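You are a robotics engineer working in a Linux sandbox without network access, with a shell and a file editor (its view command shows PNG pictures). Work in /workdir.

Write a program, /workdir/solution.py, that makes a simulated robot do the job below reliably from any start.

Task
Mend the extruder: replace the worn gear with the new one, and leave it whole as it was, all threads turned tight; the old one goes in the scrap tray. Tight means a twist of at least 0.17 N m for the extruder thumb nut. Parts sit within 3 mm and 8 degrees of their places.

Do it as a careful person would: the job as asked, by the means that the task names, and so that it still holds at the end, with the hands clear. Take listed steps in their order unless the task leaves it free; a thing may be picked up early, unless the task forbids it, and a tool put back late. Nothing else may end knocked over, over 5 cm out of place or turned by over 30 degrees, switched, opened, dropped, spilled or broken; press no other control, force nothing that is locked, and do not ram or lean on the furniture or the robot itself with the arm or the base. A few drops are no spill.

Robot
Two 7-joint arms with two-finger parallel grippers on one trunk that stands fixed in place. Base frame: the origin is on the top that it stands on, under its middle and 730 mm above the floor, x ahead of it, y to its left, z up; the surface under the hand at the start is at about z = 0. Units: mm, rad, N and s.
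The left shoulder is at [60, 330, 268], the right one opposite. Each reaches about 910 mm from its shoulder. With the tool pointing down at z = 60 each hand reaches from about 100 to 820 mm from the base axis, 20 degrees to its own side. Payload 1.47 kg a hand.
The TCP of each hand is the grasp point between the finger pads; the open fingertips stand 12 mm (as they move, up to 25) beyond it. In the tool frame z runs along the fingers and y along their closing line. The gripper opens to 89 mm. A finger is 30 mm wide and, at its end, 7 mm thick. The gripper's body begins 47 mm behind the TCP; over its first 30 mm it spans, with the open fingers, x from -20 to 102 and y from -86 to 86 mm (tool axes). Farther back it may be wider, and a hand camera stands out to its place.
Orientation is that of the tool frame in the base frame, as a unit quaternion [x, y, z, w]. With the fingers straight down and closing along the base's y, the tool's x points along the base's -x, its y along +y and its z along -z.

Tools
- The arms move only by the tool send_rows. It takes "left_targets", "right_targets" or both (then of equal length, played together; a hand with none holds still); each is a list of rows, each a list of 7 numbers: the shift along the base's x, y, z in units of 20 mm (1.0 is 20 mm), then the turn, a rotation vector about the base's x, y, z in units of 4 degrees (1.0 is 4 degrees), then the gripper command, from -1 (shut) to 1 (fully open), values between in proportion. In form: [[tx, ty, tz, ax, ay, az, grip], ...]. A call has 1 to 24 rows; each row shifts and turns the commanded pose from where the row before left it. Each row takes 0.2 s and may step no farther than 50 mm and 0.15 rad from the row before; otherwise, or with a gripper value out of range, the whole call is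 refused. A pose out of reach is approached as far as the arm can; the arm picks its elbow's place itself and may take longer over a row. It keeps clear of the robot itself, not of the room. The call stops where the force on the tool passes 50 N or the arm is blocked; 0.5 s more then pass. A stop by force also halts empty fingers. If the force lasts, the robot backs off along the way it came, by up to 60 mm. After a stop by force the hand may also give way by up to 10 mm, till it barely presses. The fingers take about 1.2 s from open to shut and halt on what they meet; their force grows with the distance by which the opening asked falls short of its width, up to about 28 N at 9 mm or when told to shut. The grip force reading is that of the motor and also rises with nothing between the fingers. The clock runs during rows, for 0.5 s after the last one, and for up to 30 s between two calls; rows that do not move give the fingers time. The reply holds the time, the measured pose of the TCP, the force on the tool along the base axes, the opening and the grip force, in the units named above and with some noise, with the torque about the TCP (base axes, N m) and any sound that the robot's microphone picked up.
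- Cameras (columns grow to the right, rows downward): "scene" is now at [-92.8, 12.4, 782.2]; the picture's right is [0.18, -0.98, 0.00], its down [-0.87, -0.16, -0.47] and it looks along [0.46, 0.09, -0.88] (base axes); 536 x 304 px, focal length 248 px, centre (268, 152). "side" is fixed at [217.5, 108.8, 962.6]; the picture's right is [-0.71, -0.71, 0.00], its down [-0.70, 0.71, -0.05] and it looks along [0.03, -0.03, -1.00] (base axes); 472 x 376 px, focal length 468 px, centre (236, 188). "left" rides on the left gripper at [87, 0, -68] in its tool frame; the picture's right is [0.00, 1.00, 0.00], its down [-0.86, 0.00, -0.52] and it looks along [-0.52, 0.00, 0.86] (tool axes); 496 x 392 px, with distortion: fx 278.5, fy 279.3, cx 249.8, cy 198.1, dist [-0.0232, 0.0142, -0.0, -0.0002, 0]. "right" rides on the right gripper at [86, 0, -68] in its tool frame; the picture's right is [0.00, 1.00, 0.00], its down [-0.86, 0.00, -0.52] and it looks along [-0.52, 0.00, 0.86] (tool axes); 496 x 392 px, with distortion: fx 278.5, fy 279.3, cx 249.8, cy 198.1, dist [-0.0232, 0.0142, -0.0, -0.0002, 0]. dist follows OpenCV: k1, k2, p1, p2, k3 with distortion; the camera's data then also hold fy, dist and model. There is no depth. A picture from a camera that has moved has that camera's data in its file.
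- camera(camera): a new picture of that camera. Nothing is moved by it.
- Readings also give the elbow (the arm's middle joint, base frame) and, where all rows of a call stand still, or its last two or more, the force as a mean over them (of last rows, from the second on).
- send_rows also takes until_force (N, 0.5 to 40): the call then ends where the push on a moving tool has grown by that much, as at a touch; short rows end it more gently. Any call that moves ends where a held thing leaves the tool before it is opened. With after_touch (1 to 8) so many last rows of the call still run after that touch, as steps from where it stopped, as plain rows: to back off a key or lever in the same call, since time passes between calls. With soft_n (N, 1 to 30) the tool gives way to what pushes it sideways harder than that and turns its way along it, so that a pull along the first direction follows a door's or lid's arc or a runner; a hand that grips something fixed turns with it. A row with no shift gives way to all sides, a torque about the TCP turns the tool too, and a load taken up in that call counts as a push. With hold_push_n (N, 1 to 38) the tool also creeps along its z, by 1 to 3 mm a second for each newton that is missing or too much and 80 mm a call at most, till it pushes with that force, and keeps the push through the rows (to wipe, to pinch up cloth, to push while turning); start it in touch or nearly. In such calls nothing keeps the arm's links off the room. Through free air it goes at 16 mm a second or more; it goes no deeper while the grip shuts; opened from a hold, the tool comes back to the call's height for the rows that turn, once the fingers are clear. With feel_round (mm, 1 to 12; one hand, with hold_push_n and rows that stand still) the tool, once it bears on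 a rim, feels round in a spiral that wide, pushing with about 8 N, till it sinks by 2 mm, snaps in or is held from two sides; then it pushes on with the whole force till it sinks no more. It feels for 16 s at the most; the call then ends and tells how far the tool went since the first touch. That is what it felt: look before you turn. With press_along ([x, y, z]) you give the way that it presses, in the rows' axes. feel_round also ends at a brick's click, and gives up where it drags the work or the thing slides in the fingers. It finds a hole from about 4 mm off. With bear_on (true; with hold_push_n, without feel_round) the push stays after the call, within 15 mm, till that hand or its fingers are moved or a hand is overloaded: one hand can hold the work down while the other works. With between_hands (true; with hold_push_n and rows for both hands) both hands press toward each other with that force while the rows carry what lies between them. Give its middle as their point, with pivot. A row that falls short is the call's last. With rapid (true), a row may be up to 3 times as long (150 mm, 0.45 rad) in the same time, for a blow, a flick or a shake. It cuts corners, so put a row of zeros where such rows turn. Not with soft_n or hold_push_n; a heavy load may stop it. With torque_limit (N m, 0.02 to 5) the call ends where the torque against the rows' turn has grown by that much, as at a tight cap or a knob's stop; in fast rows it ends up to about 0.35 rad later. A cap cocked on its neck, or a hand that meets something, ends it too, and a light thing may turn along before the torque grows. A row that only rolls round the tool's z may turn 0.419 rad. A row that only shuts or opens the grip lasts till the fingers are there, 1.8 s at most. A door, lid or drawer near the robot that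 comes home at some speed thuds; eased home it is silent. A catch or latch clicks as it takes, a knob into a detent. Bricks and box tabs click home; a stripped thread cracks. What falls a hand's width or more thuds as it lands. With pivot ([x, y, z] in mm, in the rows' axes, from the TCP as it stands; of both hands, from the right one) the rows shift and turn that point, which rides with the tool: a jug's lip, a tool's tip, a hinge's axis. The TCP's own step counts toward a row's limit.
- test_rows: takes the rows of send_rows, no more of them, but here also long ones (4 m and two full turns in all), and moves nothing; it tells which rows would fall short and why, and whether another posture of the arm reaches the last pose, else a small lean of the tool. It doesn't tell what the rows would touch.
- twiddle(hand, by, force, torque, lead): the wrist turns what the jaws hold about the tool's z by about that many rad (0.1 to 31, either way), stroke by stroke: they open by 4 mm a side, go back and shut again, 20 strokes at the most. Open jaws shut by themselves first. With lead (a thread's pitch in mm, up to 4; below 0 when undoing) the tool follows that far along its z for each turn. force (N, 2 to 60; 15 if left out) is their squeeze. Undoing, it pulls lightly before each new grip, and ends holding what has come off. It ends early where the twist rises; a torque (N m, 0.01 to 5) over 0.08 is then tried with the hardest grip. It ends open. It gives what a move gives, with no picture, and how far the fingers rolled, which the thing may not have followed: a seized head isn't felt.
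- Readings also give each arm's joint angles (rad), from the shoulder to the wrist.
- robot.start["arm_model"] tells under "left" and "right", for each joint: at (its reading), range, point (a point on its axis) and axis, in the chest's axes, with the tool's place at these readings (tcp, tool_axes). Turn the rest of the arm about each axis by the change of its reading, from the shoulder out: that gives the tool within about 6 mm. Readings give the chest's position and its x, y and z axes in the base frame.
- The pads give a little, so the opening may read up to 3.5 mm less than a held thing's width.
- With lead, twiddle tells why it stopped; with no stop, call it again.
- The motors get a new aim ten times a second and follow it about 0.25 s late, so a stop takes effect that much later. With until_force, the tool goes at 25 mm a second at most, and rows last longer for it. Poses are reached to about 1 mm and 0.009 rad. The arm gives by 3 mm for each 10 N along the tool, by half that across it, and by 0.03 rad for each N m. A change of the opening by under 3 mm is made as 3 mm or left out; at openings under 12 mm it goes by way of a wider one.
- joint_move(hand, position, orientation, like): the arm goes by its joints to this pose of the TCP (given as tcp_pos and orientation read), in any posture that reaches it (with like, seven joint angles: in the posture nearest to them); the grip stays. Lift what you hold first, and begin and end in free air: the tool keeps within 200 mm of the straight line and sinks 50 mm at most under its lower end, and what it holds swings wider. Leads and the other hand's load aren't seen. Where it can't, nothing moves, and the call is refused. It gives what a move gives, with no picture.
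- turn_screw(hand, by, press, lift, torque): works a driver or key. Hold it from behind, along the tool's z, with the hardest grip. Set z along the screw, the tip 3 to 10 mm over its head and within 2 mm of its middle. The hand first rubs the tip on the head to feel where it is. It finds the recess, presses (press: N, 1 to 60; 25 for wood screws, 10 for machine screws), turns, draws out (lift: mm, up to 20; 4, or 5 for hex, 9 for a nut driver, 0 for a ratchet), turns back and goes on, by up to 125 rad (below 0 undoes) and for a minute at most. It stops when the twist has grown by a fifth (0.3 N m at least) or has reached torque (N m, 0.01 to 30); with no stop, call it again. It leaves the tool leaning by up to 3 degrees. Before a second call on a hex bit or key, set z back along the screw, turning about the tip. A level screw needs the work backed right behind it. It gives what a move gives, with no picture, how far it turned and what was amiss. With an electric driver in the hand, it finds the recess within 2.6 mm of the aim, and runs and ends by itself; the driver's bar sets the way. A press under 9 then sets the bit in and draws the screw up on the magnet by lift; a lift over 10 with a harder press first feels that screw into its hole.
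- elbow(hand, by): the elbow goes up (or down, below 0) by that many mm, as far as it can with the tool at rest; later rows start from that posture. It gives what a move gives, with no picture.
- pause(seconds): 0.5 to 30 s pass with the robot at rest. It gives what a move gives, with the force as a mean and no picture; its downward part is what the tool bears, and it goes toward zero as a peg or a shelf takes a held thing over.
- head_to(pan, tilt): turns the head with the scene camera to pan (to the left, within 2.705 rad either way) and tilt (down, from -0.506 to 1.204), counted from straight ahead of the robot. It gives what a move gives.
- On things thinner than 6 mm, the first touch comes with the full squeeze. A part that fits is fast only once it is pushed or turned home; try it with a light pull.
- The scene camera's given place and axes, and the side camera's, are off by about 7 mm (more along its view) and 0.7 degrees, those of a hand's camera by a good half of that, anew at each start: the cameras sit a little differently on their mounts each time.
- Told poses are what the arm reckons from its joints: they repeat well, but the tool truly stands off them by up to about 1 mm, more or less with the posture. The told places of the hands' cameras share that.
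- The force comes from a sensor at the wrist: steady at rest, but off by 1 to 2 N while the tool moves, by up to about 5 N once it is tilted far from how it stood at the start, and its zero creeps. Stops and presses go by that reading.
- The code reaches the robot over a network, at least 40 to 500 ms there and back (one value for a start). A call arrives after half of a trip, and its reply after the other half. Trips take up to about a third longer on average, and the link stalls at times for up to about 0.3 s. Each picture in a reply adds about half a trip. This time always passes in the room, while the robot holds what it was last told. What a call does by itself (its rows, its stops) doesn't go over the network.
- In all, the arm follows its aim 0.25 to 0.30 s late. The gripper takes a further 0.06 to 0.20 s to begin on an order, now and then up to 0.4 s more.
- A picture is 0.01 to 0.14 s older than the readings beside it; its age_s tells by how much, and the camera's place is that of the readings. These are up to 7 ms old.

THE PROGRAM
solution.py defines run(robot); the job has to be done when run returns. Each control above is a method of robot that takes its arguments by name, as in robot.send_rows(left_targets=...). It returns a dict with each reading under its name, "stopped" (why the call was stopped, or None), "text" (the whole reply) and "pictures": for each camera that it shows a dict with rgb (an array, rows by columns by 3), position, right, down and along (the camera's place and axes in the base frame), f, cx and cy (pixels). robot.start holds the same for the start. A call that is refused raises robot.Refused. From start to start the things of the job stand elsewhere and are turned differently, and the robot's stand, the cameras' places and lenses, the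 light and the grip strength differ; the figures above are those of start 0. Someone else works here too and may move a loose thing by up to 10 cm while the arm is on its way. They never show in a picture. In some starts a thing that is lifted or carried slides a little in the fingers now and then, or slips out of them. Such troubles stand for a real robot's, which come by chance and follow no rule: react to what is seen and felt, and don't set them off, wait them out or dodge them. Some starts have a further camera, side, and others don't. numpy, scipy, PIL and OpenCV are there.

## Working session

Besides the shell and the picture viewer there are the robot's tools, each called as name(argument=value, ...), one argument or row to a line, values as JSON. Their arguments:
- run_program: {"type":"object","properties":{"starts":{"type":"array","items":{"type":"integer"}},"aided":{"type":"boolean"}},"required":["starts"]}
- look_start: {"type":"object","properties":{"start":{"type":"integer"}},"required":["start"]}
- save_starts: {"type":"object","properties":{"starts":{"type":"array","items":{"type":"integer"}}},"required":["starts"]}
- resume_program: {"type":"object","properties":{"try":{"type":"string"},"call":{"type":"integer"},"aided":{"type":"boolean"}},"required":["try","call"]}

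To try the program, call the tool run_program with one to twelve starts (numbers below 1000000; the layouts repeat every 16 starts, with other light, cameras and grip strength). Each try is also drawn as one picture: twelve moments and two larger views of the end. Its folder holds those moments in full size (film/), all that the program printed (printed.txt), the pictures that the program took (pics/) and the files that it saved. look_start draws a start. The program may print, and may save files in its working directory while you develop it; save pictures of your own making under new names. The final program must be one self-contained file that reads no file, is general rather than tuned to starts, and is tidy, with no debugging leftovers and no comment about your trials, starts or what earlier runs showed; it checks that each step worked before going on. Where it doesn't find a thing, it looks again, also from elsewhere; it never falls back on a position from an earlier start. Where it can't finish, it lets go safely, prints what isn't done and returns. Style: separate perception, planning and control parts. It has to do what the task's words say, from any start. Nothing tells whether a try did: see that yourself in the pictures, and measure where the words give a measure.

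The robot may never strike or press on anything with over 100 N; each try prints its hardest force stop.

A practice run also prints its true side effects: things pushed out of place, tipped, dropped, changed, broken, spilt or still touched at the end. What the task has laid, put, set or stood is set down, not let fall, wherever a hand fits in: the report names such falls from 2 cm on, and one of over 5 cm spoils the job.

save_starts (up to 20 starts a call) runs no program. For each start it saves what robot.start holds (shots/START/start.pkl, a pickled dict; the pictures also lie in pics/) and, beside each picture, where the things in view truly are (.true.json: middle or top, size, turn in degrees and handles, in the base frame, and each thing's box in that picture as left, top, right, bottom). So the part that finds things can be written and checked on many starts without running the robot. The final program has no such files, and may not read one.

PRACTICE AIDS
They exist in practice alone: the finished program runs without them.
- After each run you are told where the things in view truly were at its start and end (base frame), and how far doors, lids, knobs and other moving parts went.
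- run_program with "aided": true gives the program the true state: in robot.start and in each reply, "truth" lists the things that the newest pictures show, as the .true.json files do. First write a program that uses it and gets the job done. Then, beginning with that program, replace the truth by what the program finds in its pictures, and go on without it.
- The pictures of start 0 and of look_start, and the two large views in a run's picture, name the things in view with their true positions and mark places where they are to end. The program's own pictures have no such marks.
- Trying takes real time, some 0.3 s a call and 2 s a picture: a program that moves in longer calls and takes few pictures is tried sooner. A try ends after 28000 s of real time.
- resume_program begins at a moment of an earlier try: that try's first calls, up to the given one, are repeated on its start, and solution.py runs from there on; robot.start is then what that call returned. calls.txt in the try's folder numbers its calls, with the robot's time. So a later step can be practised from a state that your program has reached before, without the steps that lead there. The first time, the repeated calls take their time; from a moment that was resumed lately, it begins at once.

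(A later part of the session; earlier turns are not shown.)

run_program(
  starts=[140,136,137,138,141,146,147,149,150,151,156,158],
)

```text
start 140: the program ran to its end; ended at 451 s after 352 calls; force stops 0; side effects: none; picture: runs/028_start140/film.png
truly, at the start (base frame, mm): extruder motor middle [279.0, 127.0, 50.0], turned -90.0 degrees; new gear middle [203.0, 1.0, 10.0], turned 116.0 degrees; extruder cover middle [279.0, 127.0, 84.0], turned -90.0 degrees; extruder thumb nut middle [279.0, 163.0, 94.0], turned -90.0 degrees; extruder thumb nut middle [279.0, 91.0, 94.0], turned -90.0 degrees; shaft spinner middle [279.0, 127.0, 98.0], turned -90.0 degrees; scrap top [421.0, -125.0, 11.0], turned 101.0 degrees; scrap tray middle [422.0, -125.0, 17.0], turned 101.0 degrees; spares kit board middle [318.0, -123.0, 9.0], turned -90.0 degrees; extruder leaflet middle [579.0, 127.0, 133.0], turned -90.0 degrees; fixings kit board middle [298.0, 378.0, 10.0], turned -90.0 degrees; teal t-shirt middle [317.0, -378.0, 42.0], its own corners (two of the hem, then the upper outer ends) [[222.0, -388.0, 2.0], [338.0, -365.0, 1.0], [222.0, -452.0, 10.0], [240.0, -314.0, 3.0]], the middle of its top edge [401.0, -430.0, 10.0], 11% lying open; red parts tray middle [827.0, 502.0, 143.0], turned -135.0 degrees; orange cloth middle [299.0, 609.0, 13.0], its own corners [[205.0, 715.0, 1.0], [213.0, 515.0, 1.0], [399.0, 520.0, 1.0], [372.0, 700.0, 8.0]], 40% lying open; hex key middle [820.0, 622.0, 133.0], turned -135.0 degrees
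truly, at the end (base frame, mm): extruder motor middle [278.0, 127.0, 50.0], turned -90.0 degrees; new gear middle [279.0, 127.0, 68.0], turned 59.0 degrees; extruder cover middle [204.0, 84.0, 4.0], turned -92.0 degrees; extruder thumb nut middle [399.0, 160.0, 7.0], turned -35.0 degrees; extruder thumb nut middle [410.0, 30.0, 7.0], turned 40.0 degrees; shaft spinner middle [409.0, 100.0, 8.0], turned -91.0 degrees; scrap top [429.0, -128.0, 9.0], turned 93.0 degrees; orange cloth middle [299.0, 609.0, 13.0], its own corners [[205.0, 715.0, 1.0], [213.0, 515.0, 1.0], [399.0, 520.0, 1.0], [372.0, 700.0, 8.0]], 40% lying open; spares kit board middle [318.0, -123.0, 9.0], turned -90.0 degrees; fixings kit board middle [298.0, 378.0, 10.0], turned -90.0 degrees; extruder leaflet middle [579.0, 127.0, 133.0], turned -90.0 degrees; scrap tray middle [430.0, -128.0, 16.0], turned 93.0 degrees
Done: find the extruder, the tray and the new gear.
Done: have the new gear standing ready.
Done: take off the spinner.
Done: take off the thumb nut 1.
Done: take off the thumb nut 2.
Done: take off the cover.
Done: put the worn gear in the scrap tray.
Done: fit the new gear.
Setback: the right hand was stopped on its way (stopped in row 4 (right hand): the held thing left the tool; the commanded pose is now the measured one).
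Setback: the right hand finds no clear way to its goal.
Setback: the right hand finds no clear way to its goal.
Setback: the right hand finds no clear way to its goal.
Setback: the right hand finds no clear way to its goal.
Setback: the right hand finds no clear way to its goal.
Setback: the right hand finds no clear way to its goal.
Setback: the right hand finds no clear way to its goal.
Setback: the right hand finds no clear way to its goal.
Setback: the right hand finds no clear way to its goal.
Setback: the right hand finds no clear way to its goal.
Setback: the right hand finds no clear way to its goal.
Setback: the right hand finds no clear way to its goal.
Setback: the right hand finds no clear way to its goal.
Not done: fit the cover; fit the thumb nut 1; fit the thumb nut 2; fit the spinner; see that the worn gear is still in the tray.

start 136: the program ran to its end; ended at 765 s after 504 calls; force stops 0; side effects: none; picture: runs/028_start136/film.png
truly, at the start (base frame, mm): extruder motor middle [279.0, 127.0, 50.0], turned -90.0 degrees; new gear middle [311.0, -34.0, 19.0], turned 35.0 degrees; extruder cover middle [279.0, 127.0, 84.0], turned -90.0 degrees; extruder thumb nut middle [279.0, 163.0, 94.0], turned -90.0 degrees; extruder thumb nut middle [279.0, 91.0, 94.0], turned -90.0 degrees; shaft spinner middle [279.0, 127.0, 98.0], turned -90.0 degrees; scrap top [323.0, -163.0, 13.0], turned -90.0 degrees; scrap tray middle [323.0, -163.0, 20.0], turned -90.0 degrees; spares kit board middle [318.0, -123.0, 9.0], turned -90.0 degrees; extruder leaflet middle [579.0, 127.0, 133.0], turned -90.0 degrees; fixings kit board middle [298.0, 378.0, 10.0], turned -90.0 degrees; teal t-shirt middle [317.0, -378.0, 42.0], its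 own corners (two of the hem, then the upper outer ends) [[222.0, -388.0, 2.0], [338.0, -365.0, 1.0], [222.0, -452.0, 10.0], [240.0, -314.0, 3.0]], the middle of its top edge [401.0, -430.0, 10.0], 11% lying open
truly, at the end (base frame, mm): extruder motor middle [279.0, 126.0, 50.0], turned -90.0 degrees; new gear middle [279.0, 125.0, 68.0], turned 112.0 degrees; extruder cover middle [279.0, 126.0, 84.0], turned -90.0 degrees; extruder thumb nut middle [279.0, 162.0, 94.0], turned 98.0 degrees; extruder thumb nut middle [279.0, 90.0, 94.0], turned -6.0 degrees; shaft spinner middle [279.0, 126.0, 98.0], turned -86.0 degrees; worn gear middle [329.0, -163.0, 23.0], turned -179.0 degrees; scrap top [323.0, -163.0, 13.0], turned -90.0 degrees; scrap tray middle [323.0, -163.0, 20.0], turned -90.0 degrees; spares kit board middle [318.0, -123.0, 9.0], turned -90.0 degrees; teal t-shirt middle [317.0, -378.0, 42.0], its own corners (two of the hem, then the upper outer ends) [[222.0, -388.0, 2.0], [338.0, -365.0, 1.0], [222.0, -452.0, 10.0], [240.0, -314.0, 3.0]], the middle of its top edge [401.0, -430.0, 10.0], 11% lying open; orange cloth middle [299.0, 609.0, 13.0], its own corners [[205.0, 715.0, 1.0], [213.0, 515.0, 1.0], [399.0, 520.0, 1.0], [372.0, 700.0, 8.0]], 40% lying open; fixings kit board middle [298.0, 378.0, 10.0], turned -90.0 degrees; extruder leaflet middle [579.0, 127.0, 133.0], turned -90.0 degrees
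Done: find the extruder, the tray and the new gear.
Done: have the new gear standing ready.
Done: take off the spinner.
Done: take off the thumb nut 1.
Done: take off the thumb nut 2.
Done: take off the cover.
Done: put the worn gear in the scrap tray.
Done: fit the new gear.
Done: fit the cover.
The thumb nut 1 is tight at 0.26 N m.
Done: fit the thumb nut 1.
The thumb nut 2 is tight at 0.26 N m.
Done: fit the thumb nut 2.
Done: fit the spinner.
Done: see that the worn gear is still in the tray.
The extruder is mended.

start 137: the program ran to its end; ended at 670 s after 520 calls; force stops 0; side effects: none; picture: runs/028_start137/film.png
truly, at the start (base frame, mm): extruder motor middle [279.0, 127.0, 50.0], turned -90.0 degrees; new gear middle [311.0, -40.0, 19.0], turned -47.0 degrees; extruder cover middle [279.0, 127.0, 84.0], turned -90.0 degrees; extruder thumb nut middle [279.0, 163.0, 94.0], turned -90.0 degrees; extruder thumb nut middle [279.0, 91.0, 94.0], turned -90.0 degrees; shaft spinner middle [279.0, 127.0, 98.0], turned -90.0 degrees; scrap top [295.0, -117.0, 13.0], turned -47.0 degrees; extruder leaflet middle [579.0, 127.0, 133.0], turned -90.0 degrees; scrap tray middle [295.0, -117.0, 20.0], turned -47.0 degrees; spares kit board middle [318.0, -123.0, 9.0], turned -90.0 degrees; fixings kit board middle [298.0, 378.0, 10.0], turned -90.0 degrees; teal t-shirt middle [317.0, -378.0, 42.0], its own corners (two of the hem, then the upper outer ends) [[222.0, -388.0, 2.0], [338.0, -365.0, 1.0], [222.0, -452.0, 10.0], [240.0, -314.0, 3.0]], the middle of its top edge [401.0, -430.0, 10.0], 11% lying open
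truly, at the end (base frame, mm): extruder motor middle [278.0, 127.0, 50.0], turned -90.0 degrees; new gear middle [278.0, 127.0, 68.0], turned -2.0 degrees; extruder cover middle [278.0, 128.0, 84.0], turned -90.0 degrees; extruder thumb nut middle [278.0, 163.0, 94.0], turned 23.0 degrees; extruder thumb nut middle [278.0, 91.0, 94.0], turned -5.0 degrees; shaft spinner middle [278.0, 127.0, 98.0], turned -89.0 degrees; worn gear middle [293.0, -119.0, 23.0], turned -113.0 degrees; scrap top [295.0, -117.0, 13.0], turned -47.0 degrees; scrap tray middle [295.0, -117.0, 20.0], turned -47.0 degrees; spares kit board middle [318.0, -123.0, 9.0], turned -90.0 degrees; orange cloth middle [299.0, 609.0, 13.0], its own corners [[205.0, 715.0, 1.0], [213.0, 515.0, 1.0], [399.0, 520.0, 1.0], [372.0, 700.0, 8.0]], 40% lying open; teal t-shirt middle [317.0, -378.0, 42.0], its own corners (two of the hem, then the upper outer ends) [[222.0, -388.0, 2.0], [338.0, -365.0, 1.0], [222.0, -452.0, 10.0], [240.0, -314.0, 3.0]], the middle of its top edge [401.0, -430.0, 10.0], 11% lying open; fixings kit board middle [298.0, 378.0, 10.0], turned -90.0 degrees; extruder leaflet middle [579.0, 127.0, 133.0], turned -90.0 degrees
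Done: find the extruder, the tray and the new gear.
Done: have the new gear standing ready.
Done: take off the spinner.
Done: take off the thumb nut 1.
Done: take off the thumb nut 2.
Done: take off the cover.
Done: put the worn gear in the scrap tray.
Done: fit the new gear.
Done: fit the cover.
The thumb nut 1 is tight at 0.26 N m.
Done: fit the thumb nut 1.
The thumb nut 2 is tight at 0.30 N m.
Done: fit the thumb nut 2.
Done: fit the spinner.
Done: see that the worn gear is still in the tray.
The extruder is mended.

start 138: the program ran to its end; ended at 868 s after 480 calls; force stops 0; side effects: none; picture: runs/028_start138/film.png
truly, at the start (base frame, mm): extruder motor middle [279.0, 127.0, 50.0], turned -90.0 degrees; new gear middle [388.0, -57.0, 19.0], turned -54.0 degrees; extruder cover middle [279.0, 127.0, 84.0], turned -90.0 degrees; extruder thumb nut middle [279.0, 163.0, 94.0], turned -90.0 degrees; extruder thumb nut middle [279.0, 91.0, 94.0], turned -90.0 degrees; shaft spinner middle [279.0, 127.0, 98.0], turned -90.0 degrees; scrap top [266.0, -78.0, 13.0], turned 58.0 degrees; extruder leaflet middle [579.0, 127.0, 133.0], turned -90.0 degrees; spares kit board middle [318.0, -123.0, 9.0], turned -90.0 degrees; scrap tray middle [266.0, -78.0, 20.0], turned 58.0 degrees; fixings kit board middle [298.0, 378.0, 10.0], turned -90.0 degrees; teal t-shirt middle [317.0, -378.0, 42.0], its own corners (two of the hem, then the upper outer ends) [[222.0, -388.0, 2.0], [338.0, -365.0, 1.0], [222.0, -452.0, 10.0], [240.0, -314.0, 3.0]], the middle of its top edge [401.0, -430.0, 10.0], 11% lying open; orange cloth middle [299.0, 609.0, 13.0], its own corners [[205.0, 715.0, 1.0], [213.0, 515.0, 1.0], [399.0, 520.0, 1.0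], [372.0, 700.0, 8.0]], 40% lying open
truly, at the end (base frame, mm): extruder motor middle [279.0, 127.0, 50.0], turned -90.0 degrees; new gear middle [279.0, 127.0, 68.0], turned -99.0 degrees; extruder cover middle [279.0, 127.0, 84.0], turned -91.0 degrees; extruder thumb nut middle [279.0, 163.0, 94.0], turned -35.0 degrees; extruder thumb nut middle [279.0, 91.0, 94.0], turned 39.0 degrees; shaft spinner middle [279.0, 127.0, 98.0], turned -90.0 degrees; worn gear middle [277.0, -84.0, 23.0], turned -30.0 degrees; scrap top [266.0, -78.0, 13.0], turned 59.0 degrees; scrap tray middle [266.0, -78.0, 20.0], turned 59.0 degrees; spares kit board middle [318.0, -123.0, 9.0], turned -90.0 degrees; orange cloth middle [299.0, 609.0, 13.0], its own corners [[205.0, 715.0, 1.0], [213.0, 515.0, 1.0], [399.0, 520.0, 1.0], [372.0, 700.0, 8.0]], 40% lying open; teal t-shirt middle [317.0, -378.0, 42.0], its own corners (two of the hem, then the upper outer ends) [[222.0, -388.0, 2.0], [338.0, -365.0, 1.0], [222.0, -452.0, 10.0], [240.0, -314.0, 3.0]], the middle of its top edge [401.0, -430.0, 10.0], 11% lying open; fixings kit board middle [298.0, 378.0, 10.0], turned -90.0 degrees; extruder leaflet middle [579.0, 127.0, 133.0], turned -90.0 degrees
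Done: find the extruder, the tray and the new gear.
Done: have the new gear standing ready.
Done: take off the spinner.
Done: take off the thumb nut 1.
Done: take off the thumb nut 2.
Done: take off the cover.
Done: put the worn gear in the scrap tray.
Done: fit the new gear.
Done: fit the cover.
The thumb nut 1 is tight at 0.28 N m.
Done: fit the thumb nut 1.
The thumb nut 2 is tight at 0.24 N m.
Done: fit the thumb nut 2.
Done: fit the spinner.
Done: see that the worn gear is still in the tray.
The extruder is mended.

start 141: the program ran to its end; ended at 658 s after 485 calls; force stops 0; side effects: none; picture: runs/028_start141/film.png
truly, at the start (base frame, mm): extruder motor middle [279.0, 127.0, 50.0], turned -90.0 degrees; new gear middle [337.0, 4.0, 10.0], turned -24.0 degrees; extruder cover middle [279.0, 127.0, 84.0], turned -90.0 degrees; extruder thumb nut middle [279.0, 163.0, 94.0], turned -90.0 degrees; extruder thumb nut middle [279.0, 91.0, 94.0], turned -90.0 degrees; shaft spinner middle [279.0, 127.0, 98.0], turned -90.0 degrees; scrap top [397.0, -146.0, 13.0], turned 101.0 degrees; scrap tray middle [397.0, -146.0, 20.0], turned 101.0 degrees; fixings kit board middle [298.0, 378.0, 10.0], turned -90.0 degrees; spares kit board middle [318.0, -123.0, 9.0], turned -90.0 degrees; extruder leaflet middle [579.0, 127.0, 133.0], turned -90.0 degrees; orange cloth middle [299.0, 609.0, 13.0], its own corners [[205.0, 715.0, 1.0], [213.0, 515.0, 1.0], [399.0, 520.0, 1.0], [372.0, 700.0, 8.0]], 40% lying open; teal t-shirt middle [317.0, -378.0, 42.0], its own corners (two of the hem, then the upper outer ends) [[222.0, -388.0, 2.0], [338.0, -365.0, 1.0], [222.0, -452.0, 10.0], [240.0, -314.0, 3.0]], the middle of its top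 edge [401.0, -430.0, 10.0], 11% lying open
truly, at the end (base frame, mm): extruder motor middle [278.0, 126.0, 50.0], turned -90.0 degrees; new gear middle [279.0, 126.0, 68.0], turned 21.0 degrees; extruder cover middle [279.0, 127.0, 84.0], turned -90.0 degrees; extruder thumb nut middle [279.0, 162.0, 94.0], turned 158.0 degrees; extruder thumb nut middle [278.0, 90.0, 94.0], turned -124.0 degrees; shaft spinner middle [278.0, 126.0, 98.0], turned -90.0 degrees; worn gear middle [394.0, -147.0, 23.0], turned -149.0 degrees; scrap top [397.0, -146.0, 13.0], turned 101.0 degrees; scrap tray middle [397.0, -146.0, 20.0], turned 101.0 degrees; spares kit board middle [318.0, -123.0, 9.0], turned -90.0 degrees; orange cloth middle [299.0, 609.0, 13.0], its own corners [[205.0, 715.0, 1.0], [213.0, 515.0, 1.0], [399.0, 520.0, 1.0], [372.0, 700.0, 8.0]], 40% lying open; teal t-shirt middle [317.0, -378.0, 42.0], its own corners (two of the hem, then the upper outer ends) [[222.0, -388.0, 2.0], [338.0, -365.0, 1.0], [222.0, -452.0, 10.0], [240.0, -314.0, 3.0]], the middle of its top edge [401.0, -430.0, 10.0], 11% lying open; extruder leaflet middle [579.0, 127.0, 133.0], turned -90.0 degrees; fixings kit board middle [298.0, 378.0, 10.0], turned -90.0 degrees
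Done: find the extruder, the tray and the new gear.
Done: have the new gear standing ready.
Done: take off the spinner.
Done: take off the thumb nut 1.
Done: take off the thumb nut 2.
Done: take off the cover.
Done: put the worn gear in the scrap tray.
Done: fit the new gear.
Done: fit the cover.
The thumb nut 1 is tight at 0.26 N m.
Done: fit the thumb nut 1.
The thumb nut 2 is tight at 0.28 N m.
Done: fit the thumb nut 2.
Done: fit the spinner.
Done: see that the worn gear is still in the tray.
The extruder is mended.

start 146: the program ran to its end; ended at 696 s after 530 calls; force stops 0; side effects: none; picture: runs/028_start146/film.png
truly, at the start (base frame, mm): extruder motor middle [279.0, 127.0, 50.0], turned -90.0 degrees; new gear middle [342.0, 3.0, 8.0], turned -2.0 degrees; extruder cover middle [279.0, 127.0, 84.0], turned -90.0 degrees; extruder thumb nut middle [279.0, 163.0, 94.0], turned -90.0 degrees; extruder thumb nut middle [279.0, 91.0, 94.0], turned -90.0 degrees; shaft spinner middle [279.0, 127.0, 98.0], turned -90.0 degrees; scrap top [307.0, -117.0, 13.0], turned -165.0 degrees; fixings kit board middle [298.0, 378.0, 10.0], turned -90.0 degrees; extruder leaflet middle [579.0, 127.0, 133.0], turned -90.0 degrees; scrap tray middle [307.0, -117.0, 20.0], turned -165.0 degrees; spares kit board middle [318.0, -123.0, 9.0], turned -90.0 degrees; orange cloth middle [299.0, 609.0, 13.0], its own corners [[205.0, 715.0, 1.0], [213.0, 515.0, 1.0], [399.0, 520.0, 1.0], [372.0, 700.0, 8.0]], 40% lying open; teal t-shirt middle [317.0, -378.0, 42.0], its own corners (two of the hem, then the upper outer ends) [[222.0, -388.0, 2.0], [338.0, -365.0, 1.0], [222.0, -452.0, 10.0], [240.0, -314.0, 3.0]], the middle of its top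 edge [401.0, -430.0, 10.0], 11% lying open
truly, at the end (base frame, mm): extruder motor middle [278.0, 127.0, 50.0], turned -90.0 degrees; new gear middle [278.0, 127.0, 68.0], turned -37.0 degrees; extruder cover middle [278.0, 128.0, 84.0], turned -90.0 degrees; extruder thumb nut middle [278.0, 163.0, 94.0], turned 24.0 degrees; extruder thumb nut middle [278.0, 91.0, 94.0], turned 53.0 degrees; shaft spinner middle [278.0, 127.0, 98.0], turned -89.0 degrees; worn gear middle [308.0, -121.0, 23.0], turned -90.0 degrees; scrap top [307.0, -117.0, 13.0], turned -165.0 degrees; scrap tray middle [307.0, -117.0, 20.0], turned -165.0 degrees; spares kit board middle [318.0, -123.0, 9.0], turned -90.0 degrees; orange cloth middle [299.0, 609.0, 13.0], its own corners [[205.0, 715.0, 1.0], [213.0, 515.0, 1.0], [399.0, 520.0, 1.0], [372.0, 700.0, 8.0]], 40% lying open; teal t-shirt middle [317.0, -378.0, 42.0], its own corners (two of the hem, then the upper outer ends) [[222.0, -388.0, 2.0], [338.0, -365.0, 1.0], [222.0, -452.0, 10.0], [240.0, -314.0, 3.0]], the middle of its top edge [401.0, -430.0, 10.0], 11% lying open; fixings kit board middle [298.0, 378.0, 10.0], turned -90.0 degrees; extruder leaflet middle [579.0, 127.0, 133.0], turned -90.0 degrees
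Done: find the extruder, the tray and the new gear.
Done: have the new gear standing ready.
Done: take off the spinner.
Done: take off the thumb nut 1.
Done: take off the thumb nut 2.
Done: take off the cover.
Done: put the worn gear in the scrap tray.
Done: fit the new gear.
Done: fit the cover.
The thumb nut 1 is tight at 0.25 N m.
Done: fit the thumb nut 1.
The thumb nut 2 is tight at 0.25 N m.
Done: fit the thumb nut 2.
Done: fit the spinner.
Done: see that the worn gear is still in the tray.
The extruder is mended.

start 147: the program ran to its end; ended at 755 s after 545 calls; force stops 0; side effects: none; picture: runs/028_start147/film.png
truly, at the start (base frame, mm): extruder motor middle [279.0, 142.0, 50.0], turned -85.0 degrees; new gear middle [393.0, -148.0, 19.0], turned -163.0 degrees; extruder cover middle [279.0, 142.0, 84.0], turned -85.0 degrees; extruder thumb nut middle [276.0, 178.0, 94.0], turned -85.0 degrees; extruder thumb nut middle [282.0, 106.0, 94.0], turned -85.0 degrees; shaft spinner middle [279.0, 142.0, 98.0], turned -85.0 degrees; scrap top [302.0, -105.0, 13.0], turned 7.0 degrees; extruder leaflet middle [578.0, 170.0, 133.0], turned -85.0 degrees; spares kit board middle [326.0, -119.0, 9.0], turned -94.0 degrees; scrap tray middle [302.0, -105.0, 20.0], turned 7.0 degrees; fixings kit board middle [300.0, 377.0, 10.0], turned -59.0 degrees; teal t-shirt middle [317.0, -378.0, 42.0], its own corners (two of the hem, then the upper outer ends) [[222.0, -388.0, 2.0], [338.0, -365.0, 1.0], [222.0, -452.0, 10.0], [240.0, -314.0, 3.0]], the middle of its top edge [401.0, -430.0, 10.0], 11% lying open
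truly, at the end (base frame, mm): extruder motor middle [278.0, 140.0, 50.0], turned -84.0 degrees; new gear middle [278.0, 139.0, 68.0], turned 163.0 degrees; extruder cover middle [279.0, 140.0, 84.0], turned -84.0 degrees; extruder thumb nut middle [275.0, 176.0, 95.0], turned 77.0 degrees; extruder thumb nut middle [282.0, 104.0, 94.0], turned 43.0 degrees; shaft spinner middle [278.0, 140.0, 98.0], turned -84.0 degrees; worn gear middle [303.0, -107.0, 23.0], turned -90.0 degrees; scrap top [302.0, -105.0, 13.0], turned 7.0 degrees; scrap tray middle [302.0, -105.0, 20.0], turned 7.0 degrees; spares kit board middle [326.0, -119.0, 9.0], turned -94.0 degrees; orange cloth middle [299.0, 609.0, 13.0], its own corners [[205.0, 715.0, 1.0], [213.0, 515.0, 1.0], [399.0, 520.0, 1.0], [372.0, 700.0, 8.0]], 40% lying open; teal t-shirt middle [317.0, -378.0, 42.0], its own corners (two of the hem, then the upper outer ends) [[222.0, -388.0, 2.0], [338.0, -365.0, 1.0], [222.0, -452.0, 10.0], [240.0, -314.0, 3.0]], the middle of its top edge [401.0, -430.0, 10.0], 11% lying open; fixings kit board middle [300.0, 377.0, 10.0], turned -59.0 degrees; extruder leaflet middle [578.0, 170.0, 133.0], turned -85.0 degrees
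Done: find the extruder, the tray and the new gear.
Done: have the new gear standing ready.
Done: take off the spinner.
Done: take off the thumb nut 1.
Done: take off the thumb nut 2.
Done: take off the cover.
Done: put the worn gear in the scrap tray.
Done: fit the new gear.
Done: fit the cover.
The thumb nut 1 is tight at 0.29 N m.
Done: fit the thumb nut 1.
The thumb nut 2 is tight at 0.21 N m.
Done: fit the thumb nut 2.
Done: fit the spinner.
Done: see that the worn gear is still in the tray.
The extruder is mended.

start 149: the program ran to its end; ended at 752 s after 554 calls; force stops 0; side effects: none; picture: runs/028_start149/film.png
truly, at the start (base frame, mm): extruder motor middle [279.0, 127.0, 50.0], turned -90.0 degrees; new gear middle [228.0, 11.0, 8.0], turned -166.0 degrees; extruder cover middle [279.0, 127.0, 84.0], turned -90.0 degrees; extruder thumb nut middle [279.0, 163.0, 94.0], turned -90.0 degrees; extruder thumb nut middle [279.0, 91.0, 94.0], turned -90.0 degrees; shaft spinner middle [279.0, 127.0, 98.0], turned -90.0 degrees; scrap top [396.0, -113.0, 13.0], turned -39.0 degrees; orange cloth middle [299.0, 609.0, 13.0], its own corners [[205.0, 715.0, 1.0], [213.0, 515.0, 1.0], [399.0, 520.0, 1.0], [372.0, 700.0, 8.0]], 40% lying open; scrap tray middle [396.0, -113.0, 20.0], turned -39.0 degrees; spares kit board middle [318.0, -123.0, 9.0], turned -90.0 degrees; extruder leaflet middle [579.0, 127.0, 133.0], turned -90.0 degrees; fixings kit board middle [288.0, 362.0, 10.0], turned -62.0 degrees; teal t-shirt middle [317.0, -378.0, 42.0], its own corners (two of the hem, then the upper outer ends) [[222.0, -388.0, 2.0], [338.0, -365.0, 1.0], [222.0, -452.0, 10.0], [240.0, -314.0, 3.0]], the middle of its top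 edge [401.0, -430.0, 10.0], 11% lying open
truly, at the end (base frame, mm): extruder motor middle [279.0, 125.0, 50.0], turned -90.0 degrees; new gear middle [279.0, 125.0, 68.0], turned -157.0 degrees; extruder cover middle [279.0, 125.0, 84.0], turned -89.0 degrees; extruder thumb nut middle [279.0, 161.0, 94.0], turned 24.0 degrees; extruder thumb nut middle [279.0, 89.0, 94.0], turned 132.0 degrees; shaft spinner middle [279.0, 125.0, 98.0], turned -89.0 degrees; worn gear middle [395.0, -114.0, 23.0], turned -120.0 degrees; scrap top [396.0, -113.0, 13.0], turned -38.0 degrees; scrap tray middle [396.0, -113.0, 20.0], turned -38.0 degrees; spares kit board middle [318.0, -123.0, 9.0], turned -90.0 degrees; orange cloth middle [299.0, 609.0, 13.0], its own corners [[205.0, 715.0, 1.0], [213.0, 515.0, 1.0], [399.0, 520.0, 1.0], [372.0, 700.0, 8.0]], 40% lying open; extruder leaflet middle [579.0, 127.0, 133.0], turned -90.0 degrees; teal t-shirt middle [317.0, -378.0, 42.0], its own corners (two of the hem, then the upper outer ends) [[222.0, -388.0, 2.0], [338.0, -365.0, 1.0], [222.0, -452.0, 10.0], [240.0, -314.0, 3.0]], the middle of its top edge [401.0, -430.0, 10.0], 11% lying open; fixings kit board middle [288.0, 362.0, 10.0], turned -62.0 degrees
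Done: find the extruder, the tray and the new gear.
Setback: the new gear was not where it had been.
Done: have the new gear standing ready.
Done: take off the spinner.
Done: take off the thumb nut 1.
Done: take off the thumb nut 2.
Done: take off the cover.
Done: put the worn gear in the scrap tray.
Done: fit the new gear.
Setback: the right hand was stopped on its way (stopped in row 10 (right hand): the held thing left the tool; the commanded pose is now the measured one).
Done: fit the cover.
The thumb nut 1 is tight at 0.25 N m.
Done: fit the thumb nut 1.
The thumb nut 2 is tight at 0.27 N m.
Done: fit the thumb nut 2.
Done: fit the spinner.
Done: see that the worn gear is still in the tray.
The extruder is mended.

start 150: the program ran to its end; ended at 736 s after 522 calls; force stops 0; side effects: none; picture: runs/028_start150/film.png
truly, at the start (base frame, mm): extruder motor middle [151.0, 51.0, 50.0], turned -73.0 degrees; new gear middle [244.0, -21.0, 19.0], turned 26.0 degrees; extruder cover middle [151.0, 51.0, 84.0], turned -73.0 degrees; extruder thumb nut middle [140.0, 85.0, 94.0], turned -73.0 degrees; extruder thumb nut middle [161.0, 16.0, 94.0], turned -73.0 degrees; shaft spinner middle [151.0, 51.0, 98.0], turned -73.0 degrees; scrap top [313.0, -82.0, 13.0], turned -48.0 degrees; scrap tray middle [313.0, -82.0, 20.0], turned -48.0 degrees; spares kit board middle [318.0, -123.0, 9.0], turned -90.0 degrees; extruder leaflet middle [607.0, 123.0, 133.0], turned -108.0 degrees; fixings kit board middle [315.0, 355.0, 10.0], turned -91.0 degrees; teal t-shirt middle [317.0, -378.0, 42.0], its own corners (two of the hem, then the upper outer ends) [[222.0, -388.0, 2.0], [338.0, -365.0, 1.0], [222.0, -452.0, 10.0], [240.0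, -314.0, 3.0]], the middle of its top edge [401.0, -430.0, 10.0], 11% lying open
truly, at the end (base frame, mm): extruder motor middle [151.0, 51.0, 50.0], turned -74.0 degrees; new gear middle [151.0, 52.0, 68.0], turned 19.0 degrees; extruder cover middle [151.0, 52.0, 84.0], turned -74.0 degrees; extruder thumb nut middle [141.0, 86.0, 94.0], turned 24.0 degrees; extruder thumb nut middle [161.0, 16.0, 94.0], turned -156.0 degrees; shaft spinner middle [151.0, 51.0, 98.0], turned -74.0 degrees; worn gear middle [311.0, -84.0, 23.0], turned -120.0 degrees; scrap top [313.0, -82.0, 13.0], turned -48.0 degrees; scrap tray middle [313.0, -82.0, 20.0], turned -48.0 degrees; spares kit board middle [318.0, -123.0, 9.0], turned -90.0 degrees; orange cloth middle [299.0, 609.0, 13.0], its own corners [[205.0, 715.0, 1.0], [213.0, 515.0, 1.0], [399.0, 520.0, 1.0], [372.0, 700.0, 8.0]], 40% lying open; teal t-shirt middle [317.0, -378.0, 42.0], its own corners (two of the hem, then the upper outer ends) [[222.0, -388.0, 2.0], [338.0, -365.0, 1.0], [222.0, -452.0, 10.0], [240.0, -314.0, 3.0]], the middle of its top edge [401.0, -430.0, 10.0], 11% lying open; extruder leaflet middle [607.0, 123.0, 133.0], turned -108.0 degrees; fixings kit board middle [315.0, 355.0, 10.0], turned -91.0 degrees
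Done: find the extruder, the tray and the new gear.
Done: have the new gear standing ready.
Done: take off the spinner.
Done: take off the thumb nut 1.
Done: take off the thumb nut 2.
Done: take off the cover.
Done: put the worn gear in the scrap tray.
Done: fit the new gear.
Setback: the right hand was stopped on its way (stopped in row 5 (right hand): the held thing left the tool; the commanded pose is now the measured one).
Setback: the cover was not where it had been.
Done: fit the cover.
The thumb nut 1 is tight at 0.24 N m.
Done: fit the thumb nut 1.
The thumb nut 2 is tight at 0.24 N m.
Done: fit the thumb nut 2.
Done: fit the spinner.
Done: see that the worn gear is still in the tray.
The extruder is mended.

start 151: the program ran to its end; ended at 763 s after 526 calls; force stops 0; side effects: none; picture: runs/028_start151/film.png
truly, at the start (base frame, mm): extruder motor middle [279.0, 127.0, 50.0], turned -90.0 degrees; new gear middle [253.0, 4.0, 8.0], turned -175.0 degrees; extruder cover middle [279.0, 127.0, 84.0], turned -90.0 degrees; extruder thumb nut middle [279.0, 163.0, 94.0], turned -90.0 degrees; extruder thumb nut middle [279.0, 91.0, 94.0], turned -90.0 degrees; shaft spinner middle [279.0, 127.0, 98.0], turned -90.0 degrees; scrap top [384.0, -104.0, 13.0], turned 116.0 degrees; scrap tray middle [384.0, -104.0, 20.0], turned 116.0 degrees; spares kit board middle [318.0, -123.0, 9.0], turned -90.0 degrees; extruder leaflet middle [579.0, 127.0, 133.0], turned -90.0 degrees; fixings kit board middle [298.0, 378.0, 10.0], turned -90.0 degrees; teal t-shirt middle [317.0, -378.0, 42.0], its own corners (two of the hem, then the upper outer ends) [[222.0, -388.0, 2.0], [338.0, -365.0, 1.0], [222.0, -452.0, 10.0], [240.0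, -314.0, 3.0]], the middle of its top edge [401.0, -430.0, 10.0], 11% lying open; orange cloth middle [299.0, 609.0, 13.0], its own corners [[205.0, 715.0, 1.0], [213.0, 515.0, 1.0], [399.0, 520.0, 1.0], [372.0, 700.0, 8.0]], 40% lying open
truly, at the end (base frame, mm): extruder motor middle [279.0, 127.0, 50.0], turned -91.0 degrees; new gear middle [279.0, 127.0, 68.0], turned -143.0 degrees; extruder cover middle [279.0, 127.0, 84.0], turned -91.0 degrees; extruder thumb nut middle [279.0, 163.0, 94.0], turned -36.0 degrees; extruder thumb nut middle [279.0, 91.0, 94.0], turned -127.0 degrees; shaft spinner middle [279.0, 127.0, 98.0], turned -91.0 degrees; worn gear middle [371.0, -110.0, 23.0], turned -150.0 degrees; scrap top [384.0, -104.0, 13.0], turned 116.0 degrees; scrap tray middle [384.0, -104.0, 20.0], turned 116.0 degrees; spares kit board middle [318.0, -123.0, 9.0], turned -90.0 degrees; orange cloth middle [299.0, 609.0, 13.0], its own corners [[205.0, 715.0, 1.0], [213.0, 515.0, 1.0], [399.0, 520.0, 1.0], [372.0, 700.0, 8.0]], 40% lying open; extruder leaflet middle [579.0, 127.0, 133.0], turned -90.0 degrees; teal t-shirt middle [317.0, -378.0, 42.0], its own corners (two of the hem, then the upper outer ends) [[222.0, -388.0, 2.0], [338.0, -365.0, 1.0], [222.0, -452.0, 10.0], [240.0, -314.0, 3.0]], the middle of its top edge [401.0, -430.0, 10.0], 11% lying open; fixings kit board middle [298.0, 378.0, 10.0], turned -90.0 degrees
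Done: find the extruder, the tray and the new gear.
Done: have the new gear standing ready.
Done: take off the spinner.
Done: take off the thumb nut 1.
Done: take off the thumb nut 2.
Done: take off the cover.
Done: put the worn gear in the scrap tray.
Done: fit the new gear.
Done: fit the cover.
The thumb nut 1 is tight at 0.25 N m.
Done: fit the thumb nut 1.
The thumb nut 2 is tight at 0.27 N m.
Done: fit the thumb nut 2.
Done: fit the spinner.
Done: see that the worn gear is still in the tray.
The extruder is mended.

start 156: the program ran to its end; ended at 738 s after 520 calls; force stops 0; side effects: none; picture: runs/028_start156/film.png
truly, at the start (base frame, mm): extruder motor middle [279.0, 127.0, 50.0], turned -90.0 degrees; new gear middle [203.0, 1.0, 10.0], turned 116.0 degrees; extruder cover middle [279.0, 127.0, 84.0], turned -90.0 degrees; extruder thumb nut middle [279.0, 163.0, 94.0], turned -90.0 degrees; extruder thumb nut middle [279.0, 91.0, 94.0], turned -90.0 degrees; shaft spinner middle [279.0, 127.0, 98.0], turned -90.0 degrees; scrap top [421.0, -125.0, 11.0], turned 101.0 degrees; scrap tray middle [422.0, -125.0, 17.0], turned 101.0 degrees; spares kit board middle [318.0, -123.0, 9.0], turned -90.0 degrees; extruder leaflet middle [579.0, 127.0, 133.0], turned -90.0 degrees; fixings kit board middle [298.0, 378.0, 10.0], turned -90.0 degrees; teal t-shirt middle [317.0, -378.0, 42.0], its own corners (two of the hem, then the upper outer ends) [[222.0, -388.0, 2.0], [338.0, -365.0, 1.0], [222.0, -452.0, 10.0], [240.0, -314.0, 3.0]], the middle of its top edge [401.0, -430.0, 10.0], 11% lying open
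truly, at the end (base frame, mm): extruder motor middle [279.0, 127.0, 50.0], turned -90.0 degrees; new gear middle [279.0, 127.0, 68.0], turned 58.0 degrees; extruder cover middle [279.0, 128.0, 84.0], turned -90.0 degrees; extruder thumb nut middle [279.0, 163.0, 94.0], turned -36.0 degrees; extruder thumb nut middle [278.0, 91.0, 94.0], turned 23.0 degrees; shaft spinner middle [279.0, 127.0, 98.0], turned -87.0 degrees; worn gear middle [441.0, -153.0, 18.0], turned -101.0 degrees; scrap top [430.0, -128.0, 9.0], turned 93.0 degrees; scrap tray middle [430.0, -128.0, 16.0], turned 93.0 degrees; spares kit board middle [318.0, -123.0, 9.0], turned -90.0 degrees; orange cloth middle [299.0, 609.0, 13.0], its own corners [[205.0, 715.0, 1.0], [213.0, 515.0, 1.0], [399.0, 520.0, 1.0], [372.0, 700.0, 8.0]], 40% lying open; extruder leaflet middle [579.0, 127.0, 133.0], turned -90.0 degrees; teal t-shirt middle [317.0, -378.0, 42.0], its own corners (two of the hem, then the upper outer ends) [[222.0, -388.0, 2.0], [338.0, -365.0, 1.0], [222.0, -452.0, 10.0], [240.0, -314.0, 3.0]], the middle of its top edge [401.0, -430.0, 10.0], 11% lying open; fixings kit board middle [298.0, 378.0, 10.0], turned -90.0 degrees
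Done: find the extruder, the tray and the new gear.
Done: have the new gear standing ready.
Done: take off the spinner.
Done: take off the thumb nut 1.
Done: take off the thumb nut 2.
Done: take off the cover.
Done: put the worn gear in the scrap tray.
Done: fit the new gear.
Done: fit the cover.
The thumb nut 1 is tight at 0.27 N m.
Done: fit the thumb nut 1.
The thumb nut 2 is tight at 0.24 N m.
Done: fit the thumb nut 2.
Done: fit the spinner.
Done: see that the worn gear is still in the tray.
The extruder is mended.

start 158: the program ran to its end; ended at 838 s after 714 calls; force stops 0; side effects: none; picture: runs/028_start158/film.png
truly, at the start (base frame, mm): extruder motor middle [188.0, 143.0, 50.0], turned -139.0 degrees; new gear middle [200.0, -38.0, 10.0], turned -44.0 degrees; extruder cover middle [188.0, 143.0, 84.0], turned -139.0 degrees; extruder thumb nut middle [215.0, 167.0, 94.0], turned -139.0 degrees; extruder thumb nut middle [161.0, 120.0, 94.0], turned -139.0 degrees; shaft spinner middle [188.0, 143.0, 98.0], turned -139.0 degrees; scrap top [342.0, -109.0, 13.0], turned 57.0 degrees; extruder leaflet middle [598.0, 145.0, 133.0], turned -74.0 degrees; scrap tray middle [342.0, -109.0, 20.0], turned 57.0 degrees; spares kit board middle [318.0, -123.0, 9.0], turned -90.0 degrees; fixings kit board middle [298.0, 378.0, 10.0], turned -90.0 degrees; orange cloth middle [299.0, 609.0, 13.0], its own corners [[205.0, 715.0, 1.0], [213.0, 515.0, 1.0], [399.0, 520.0, 1.0], [372.0, 700.0, 8.0]], 40% lying open
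truly, at the end (base frame, mm): extruder motor middle [188.0, 143.0, 50.0], turned -139.0 degrees; new gear middle [189.0, 143.0, 68.0], turned -154.0 degrees; extruder cover middle [189.0, 144.0, 84.0], turned -138.0 degrees; extruder thumb nut middle [215.0, 167.0, 94.0], turned -23.0 degrees; extruder thumb nut middle [161.0, 119.0, 94.0], turned -40.0 degrees; shaft spinner middle [188.0, 143.0, 98.0], turned -138.0 degrees; worn gear middle [339.0, -106.0, 23.0], turned 150.0 degrees; scrap top [342.0, -109.0, 13.0], turned 57.0 degrees; scrap tray middle [342.0, -109.0, 20.0], turned 57.0 degrees; spares kit board middle [318.0, -123.0, 9.0], turned -90.0 degrees; orange cloth middle [299.0, 609.0, 13.0], its own corners [[205.0, 715.0, 1.0], [213.0, 515.0, 1.0], [399.0, 520.0, 1.0], [372.0, 700.0, 8.0]], 40% lying open; teal t-shirt middle [317.0, -378.0, 42.0], its own corners (two of the hem, then the upper outer ends) [[222.0, -388.0, 2.0], [338.0, -365.0, 1.0], [222.0, -452.0, 10.0], [240.0, -314.0, 3.0]], the middle of its top edge [401.0, -430.0, 10.0], 11% lying open; fixings kit board middle [298.0, 378.0, 10.0], turned -90.0 degrees; extruder leaflet middle [598.0, 145.0, 133.0], turned -74.0 degrees
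Done: find the extruder, the tray and the new gear.
Done: have the new gear standing ready.
Done: take off the spinner.
Done: take off the thumb nut 1.
Done: take off the thumb nut 2.
Done: take off the cover.
Done: put the worn gear in the scrap tray.
Setback: the new gear was not where it had been.
Done: fit the new gear.
Done: fit the cover.
The thumb nut 1 is tight at 0.24 N m.
Done: fit the thumb nut 1.
The thumb nut 2 is tight at 0.26 N m.
Done: fit the thumb nut 2.
Done: fit the spinner.
Done: see that the worn gear is still in the tray.
The extruder is mended.
```

```bash
cd /workdir; ls; ls runs | tail -20; cmp solution.py dev/solution_028.py && echo same; wc -l src/*; ls runs/028_start140; cat runs/028_start140/printed.txt
```

```text
build.sh
dev
m.png
m0.png
m1.png
m2.png
pics
runs
shots
solution.py
src
start0
027_start132
027_start133
027_start134
027_start135
027_start139
027_start140
027_start142
027_start143
028_start136
028_start137
028_start138
028_start140
028_start141
028_start146
028_start147
028_start149
028_start150
028_start151
028_start156
028_start158
same
   16 src/a_head.py
  257 src/b_geometry.py
  264 src/c_vision.py
  335 src/d_scene.py
  250 src/e_plan.py
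  230 src/f_arm.py
  156 src/g_scout.py
  350 src/h_fitter.py
   39 src/i_job.py
 1897 total
calls.txt
film
film.png
pics
printed.txt
solution.py
Done: find the extruder, the tray and the new gear.
Done: have the new gear standing ready.
Done: take off the spinner.
Done: take off the thumb nut 1.
Done: take off the thumb nut 2.
Done: take off the cover.
Done: put the worn gear in the scrap tray.
Done: fit the new gear.
Setback: the right hand was stopped on its way (stopped in row 4 (right hand): the held thing left the tool; the commanded pose is now the measured one).
Setback: the right hand finds no clear way to its goal.
Setback: the right hand finds no clear way to its goal.
Setback: the right hand finds no clear way to its goal.
Setback: the right hand finds no clear way to its goal.
Setback: the right hand finds no clear way to its goal.
Setback: the right hand finds no clear way to its goal.
Setback: the right hand finds no clear way to its goal.
Setback: the right hand finds no clear way to its goal.
Setback: the right hand finds no clear way to its goal.
Setback: the right hand finds no clear way to its goal.
Setback: the right hand finds no clear way to its goal.
Setback: the right hand finds no clear way to its goal.
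Setback: the right hand finds no clear way to its goal.
Not done: fit the cover; fit the thumb nut 1; fit the thumb nut 2; fit the spinner; see that the worn gear is still in the tray.
```

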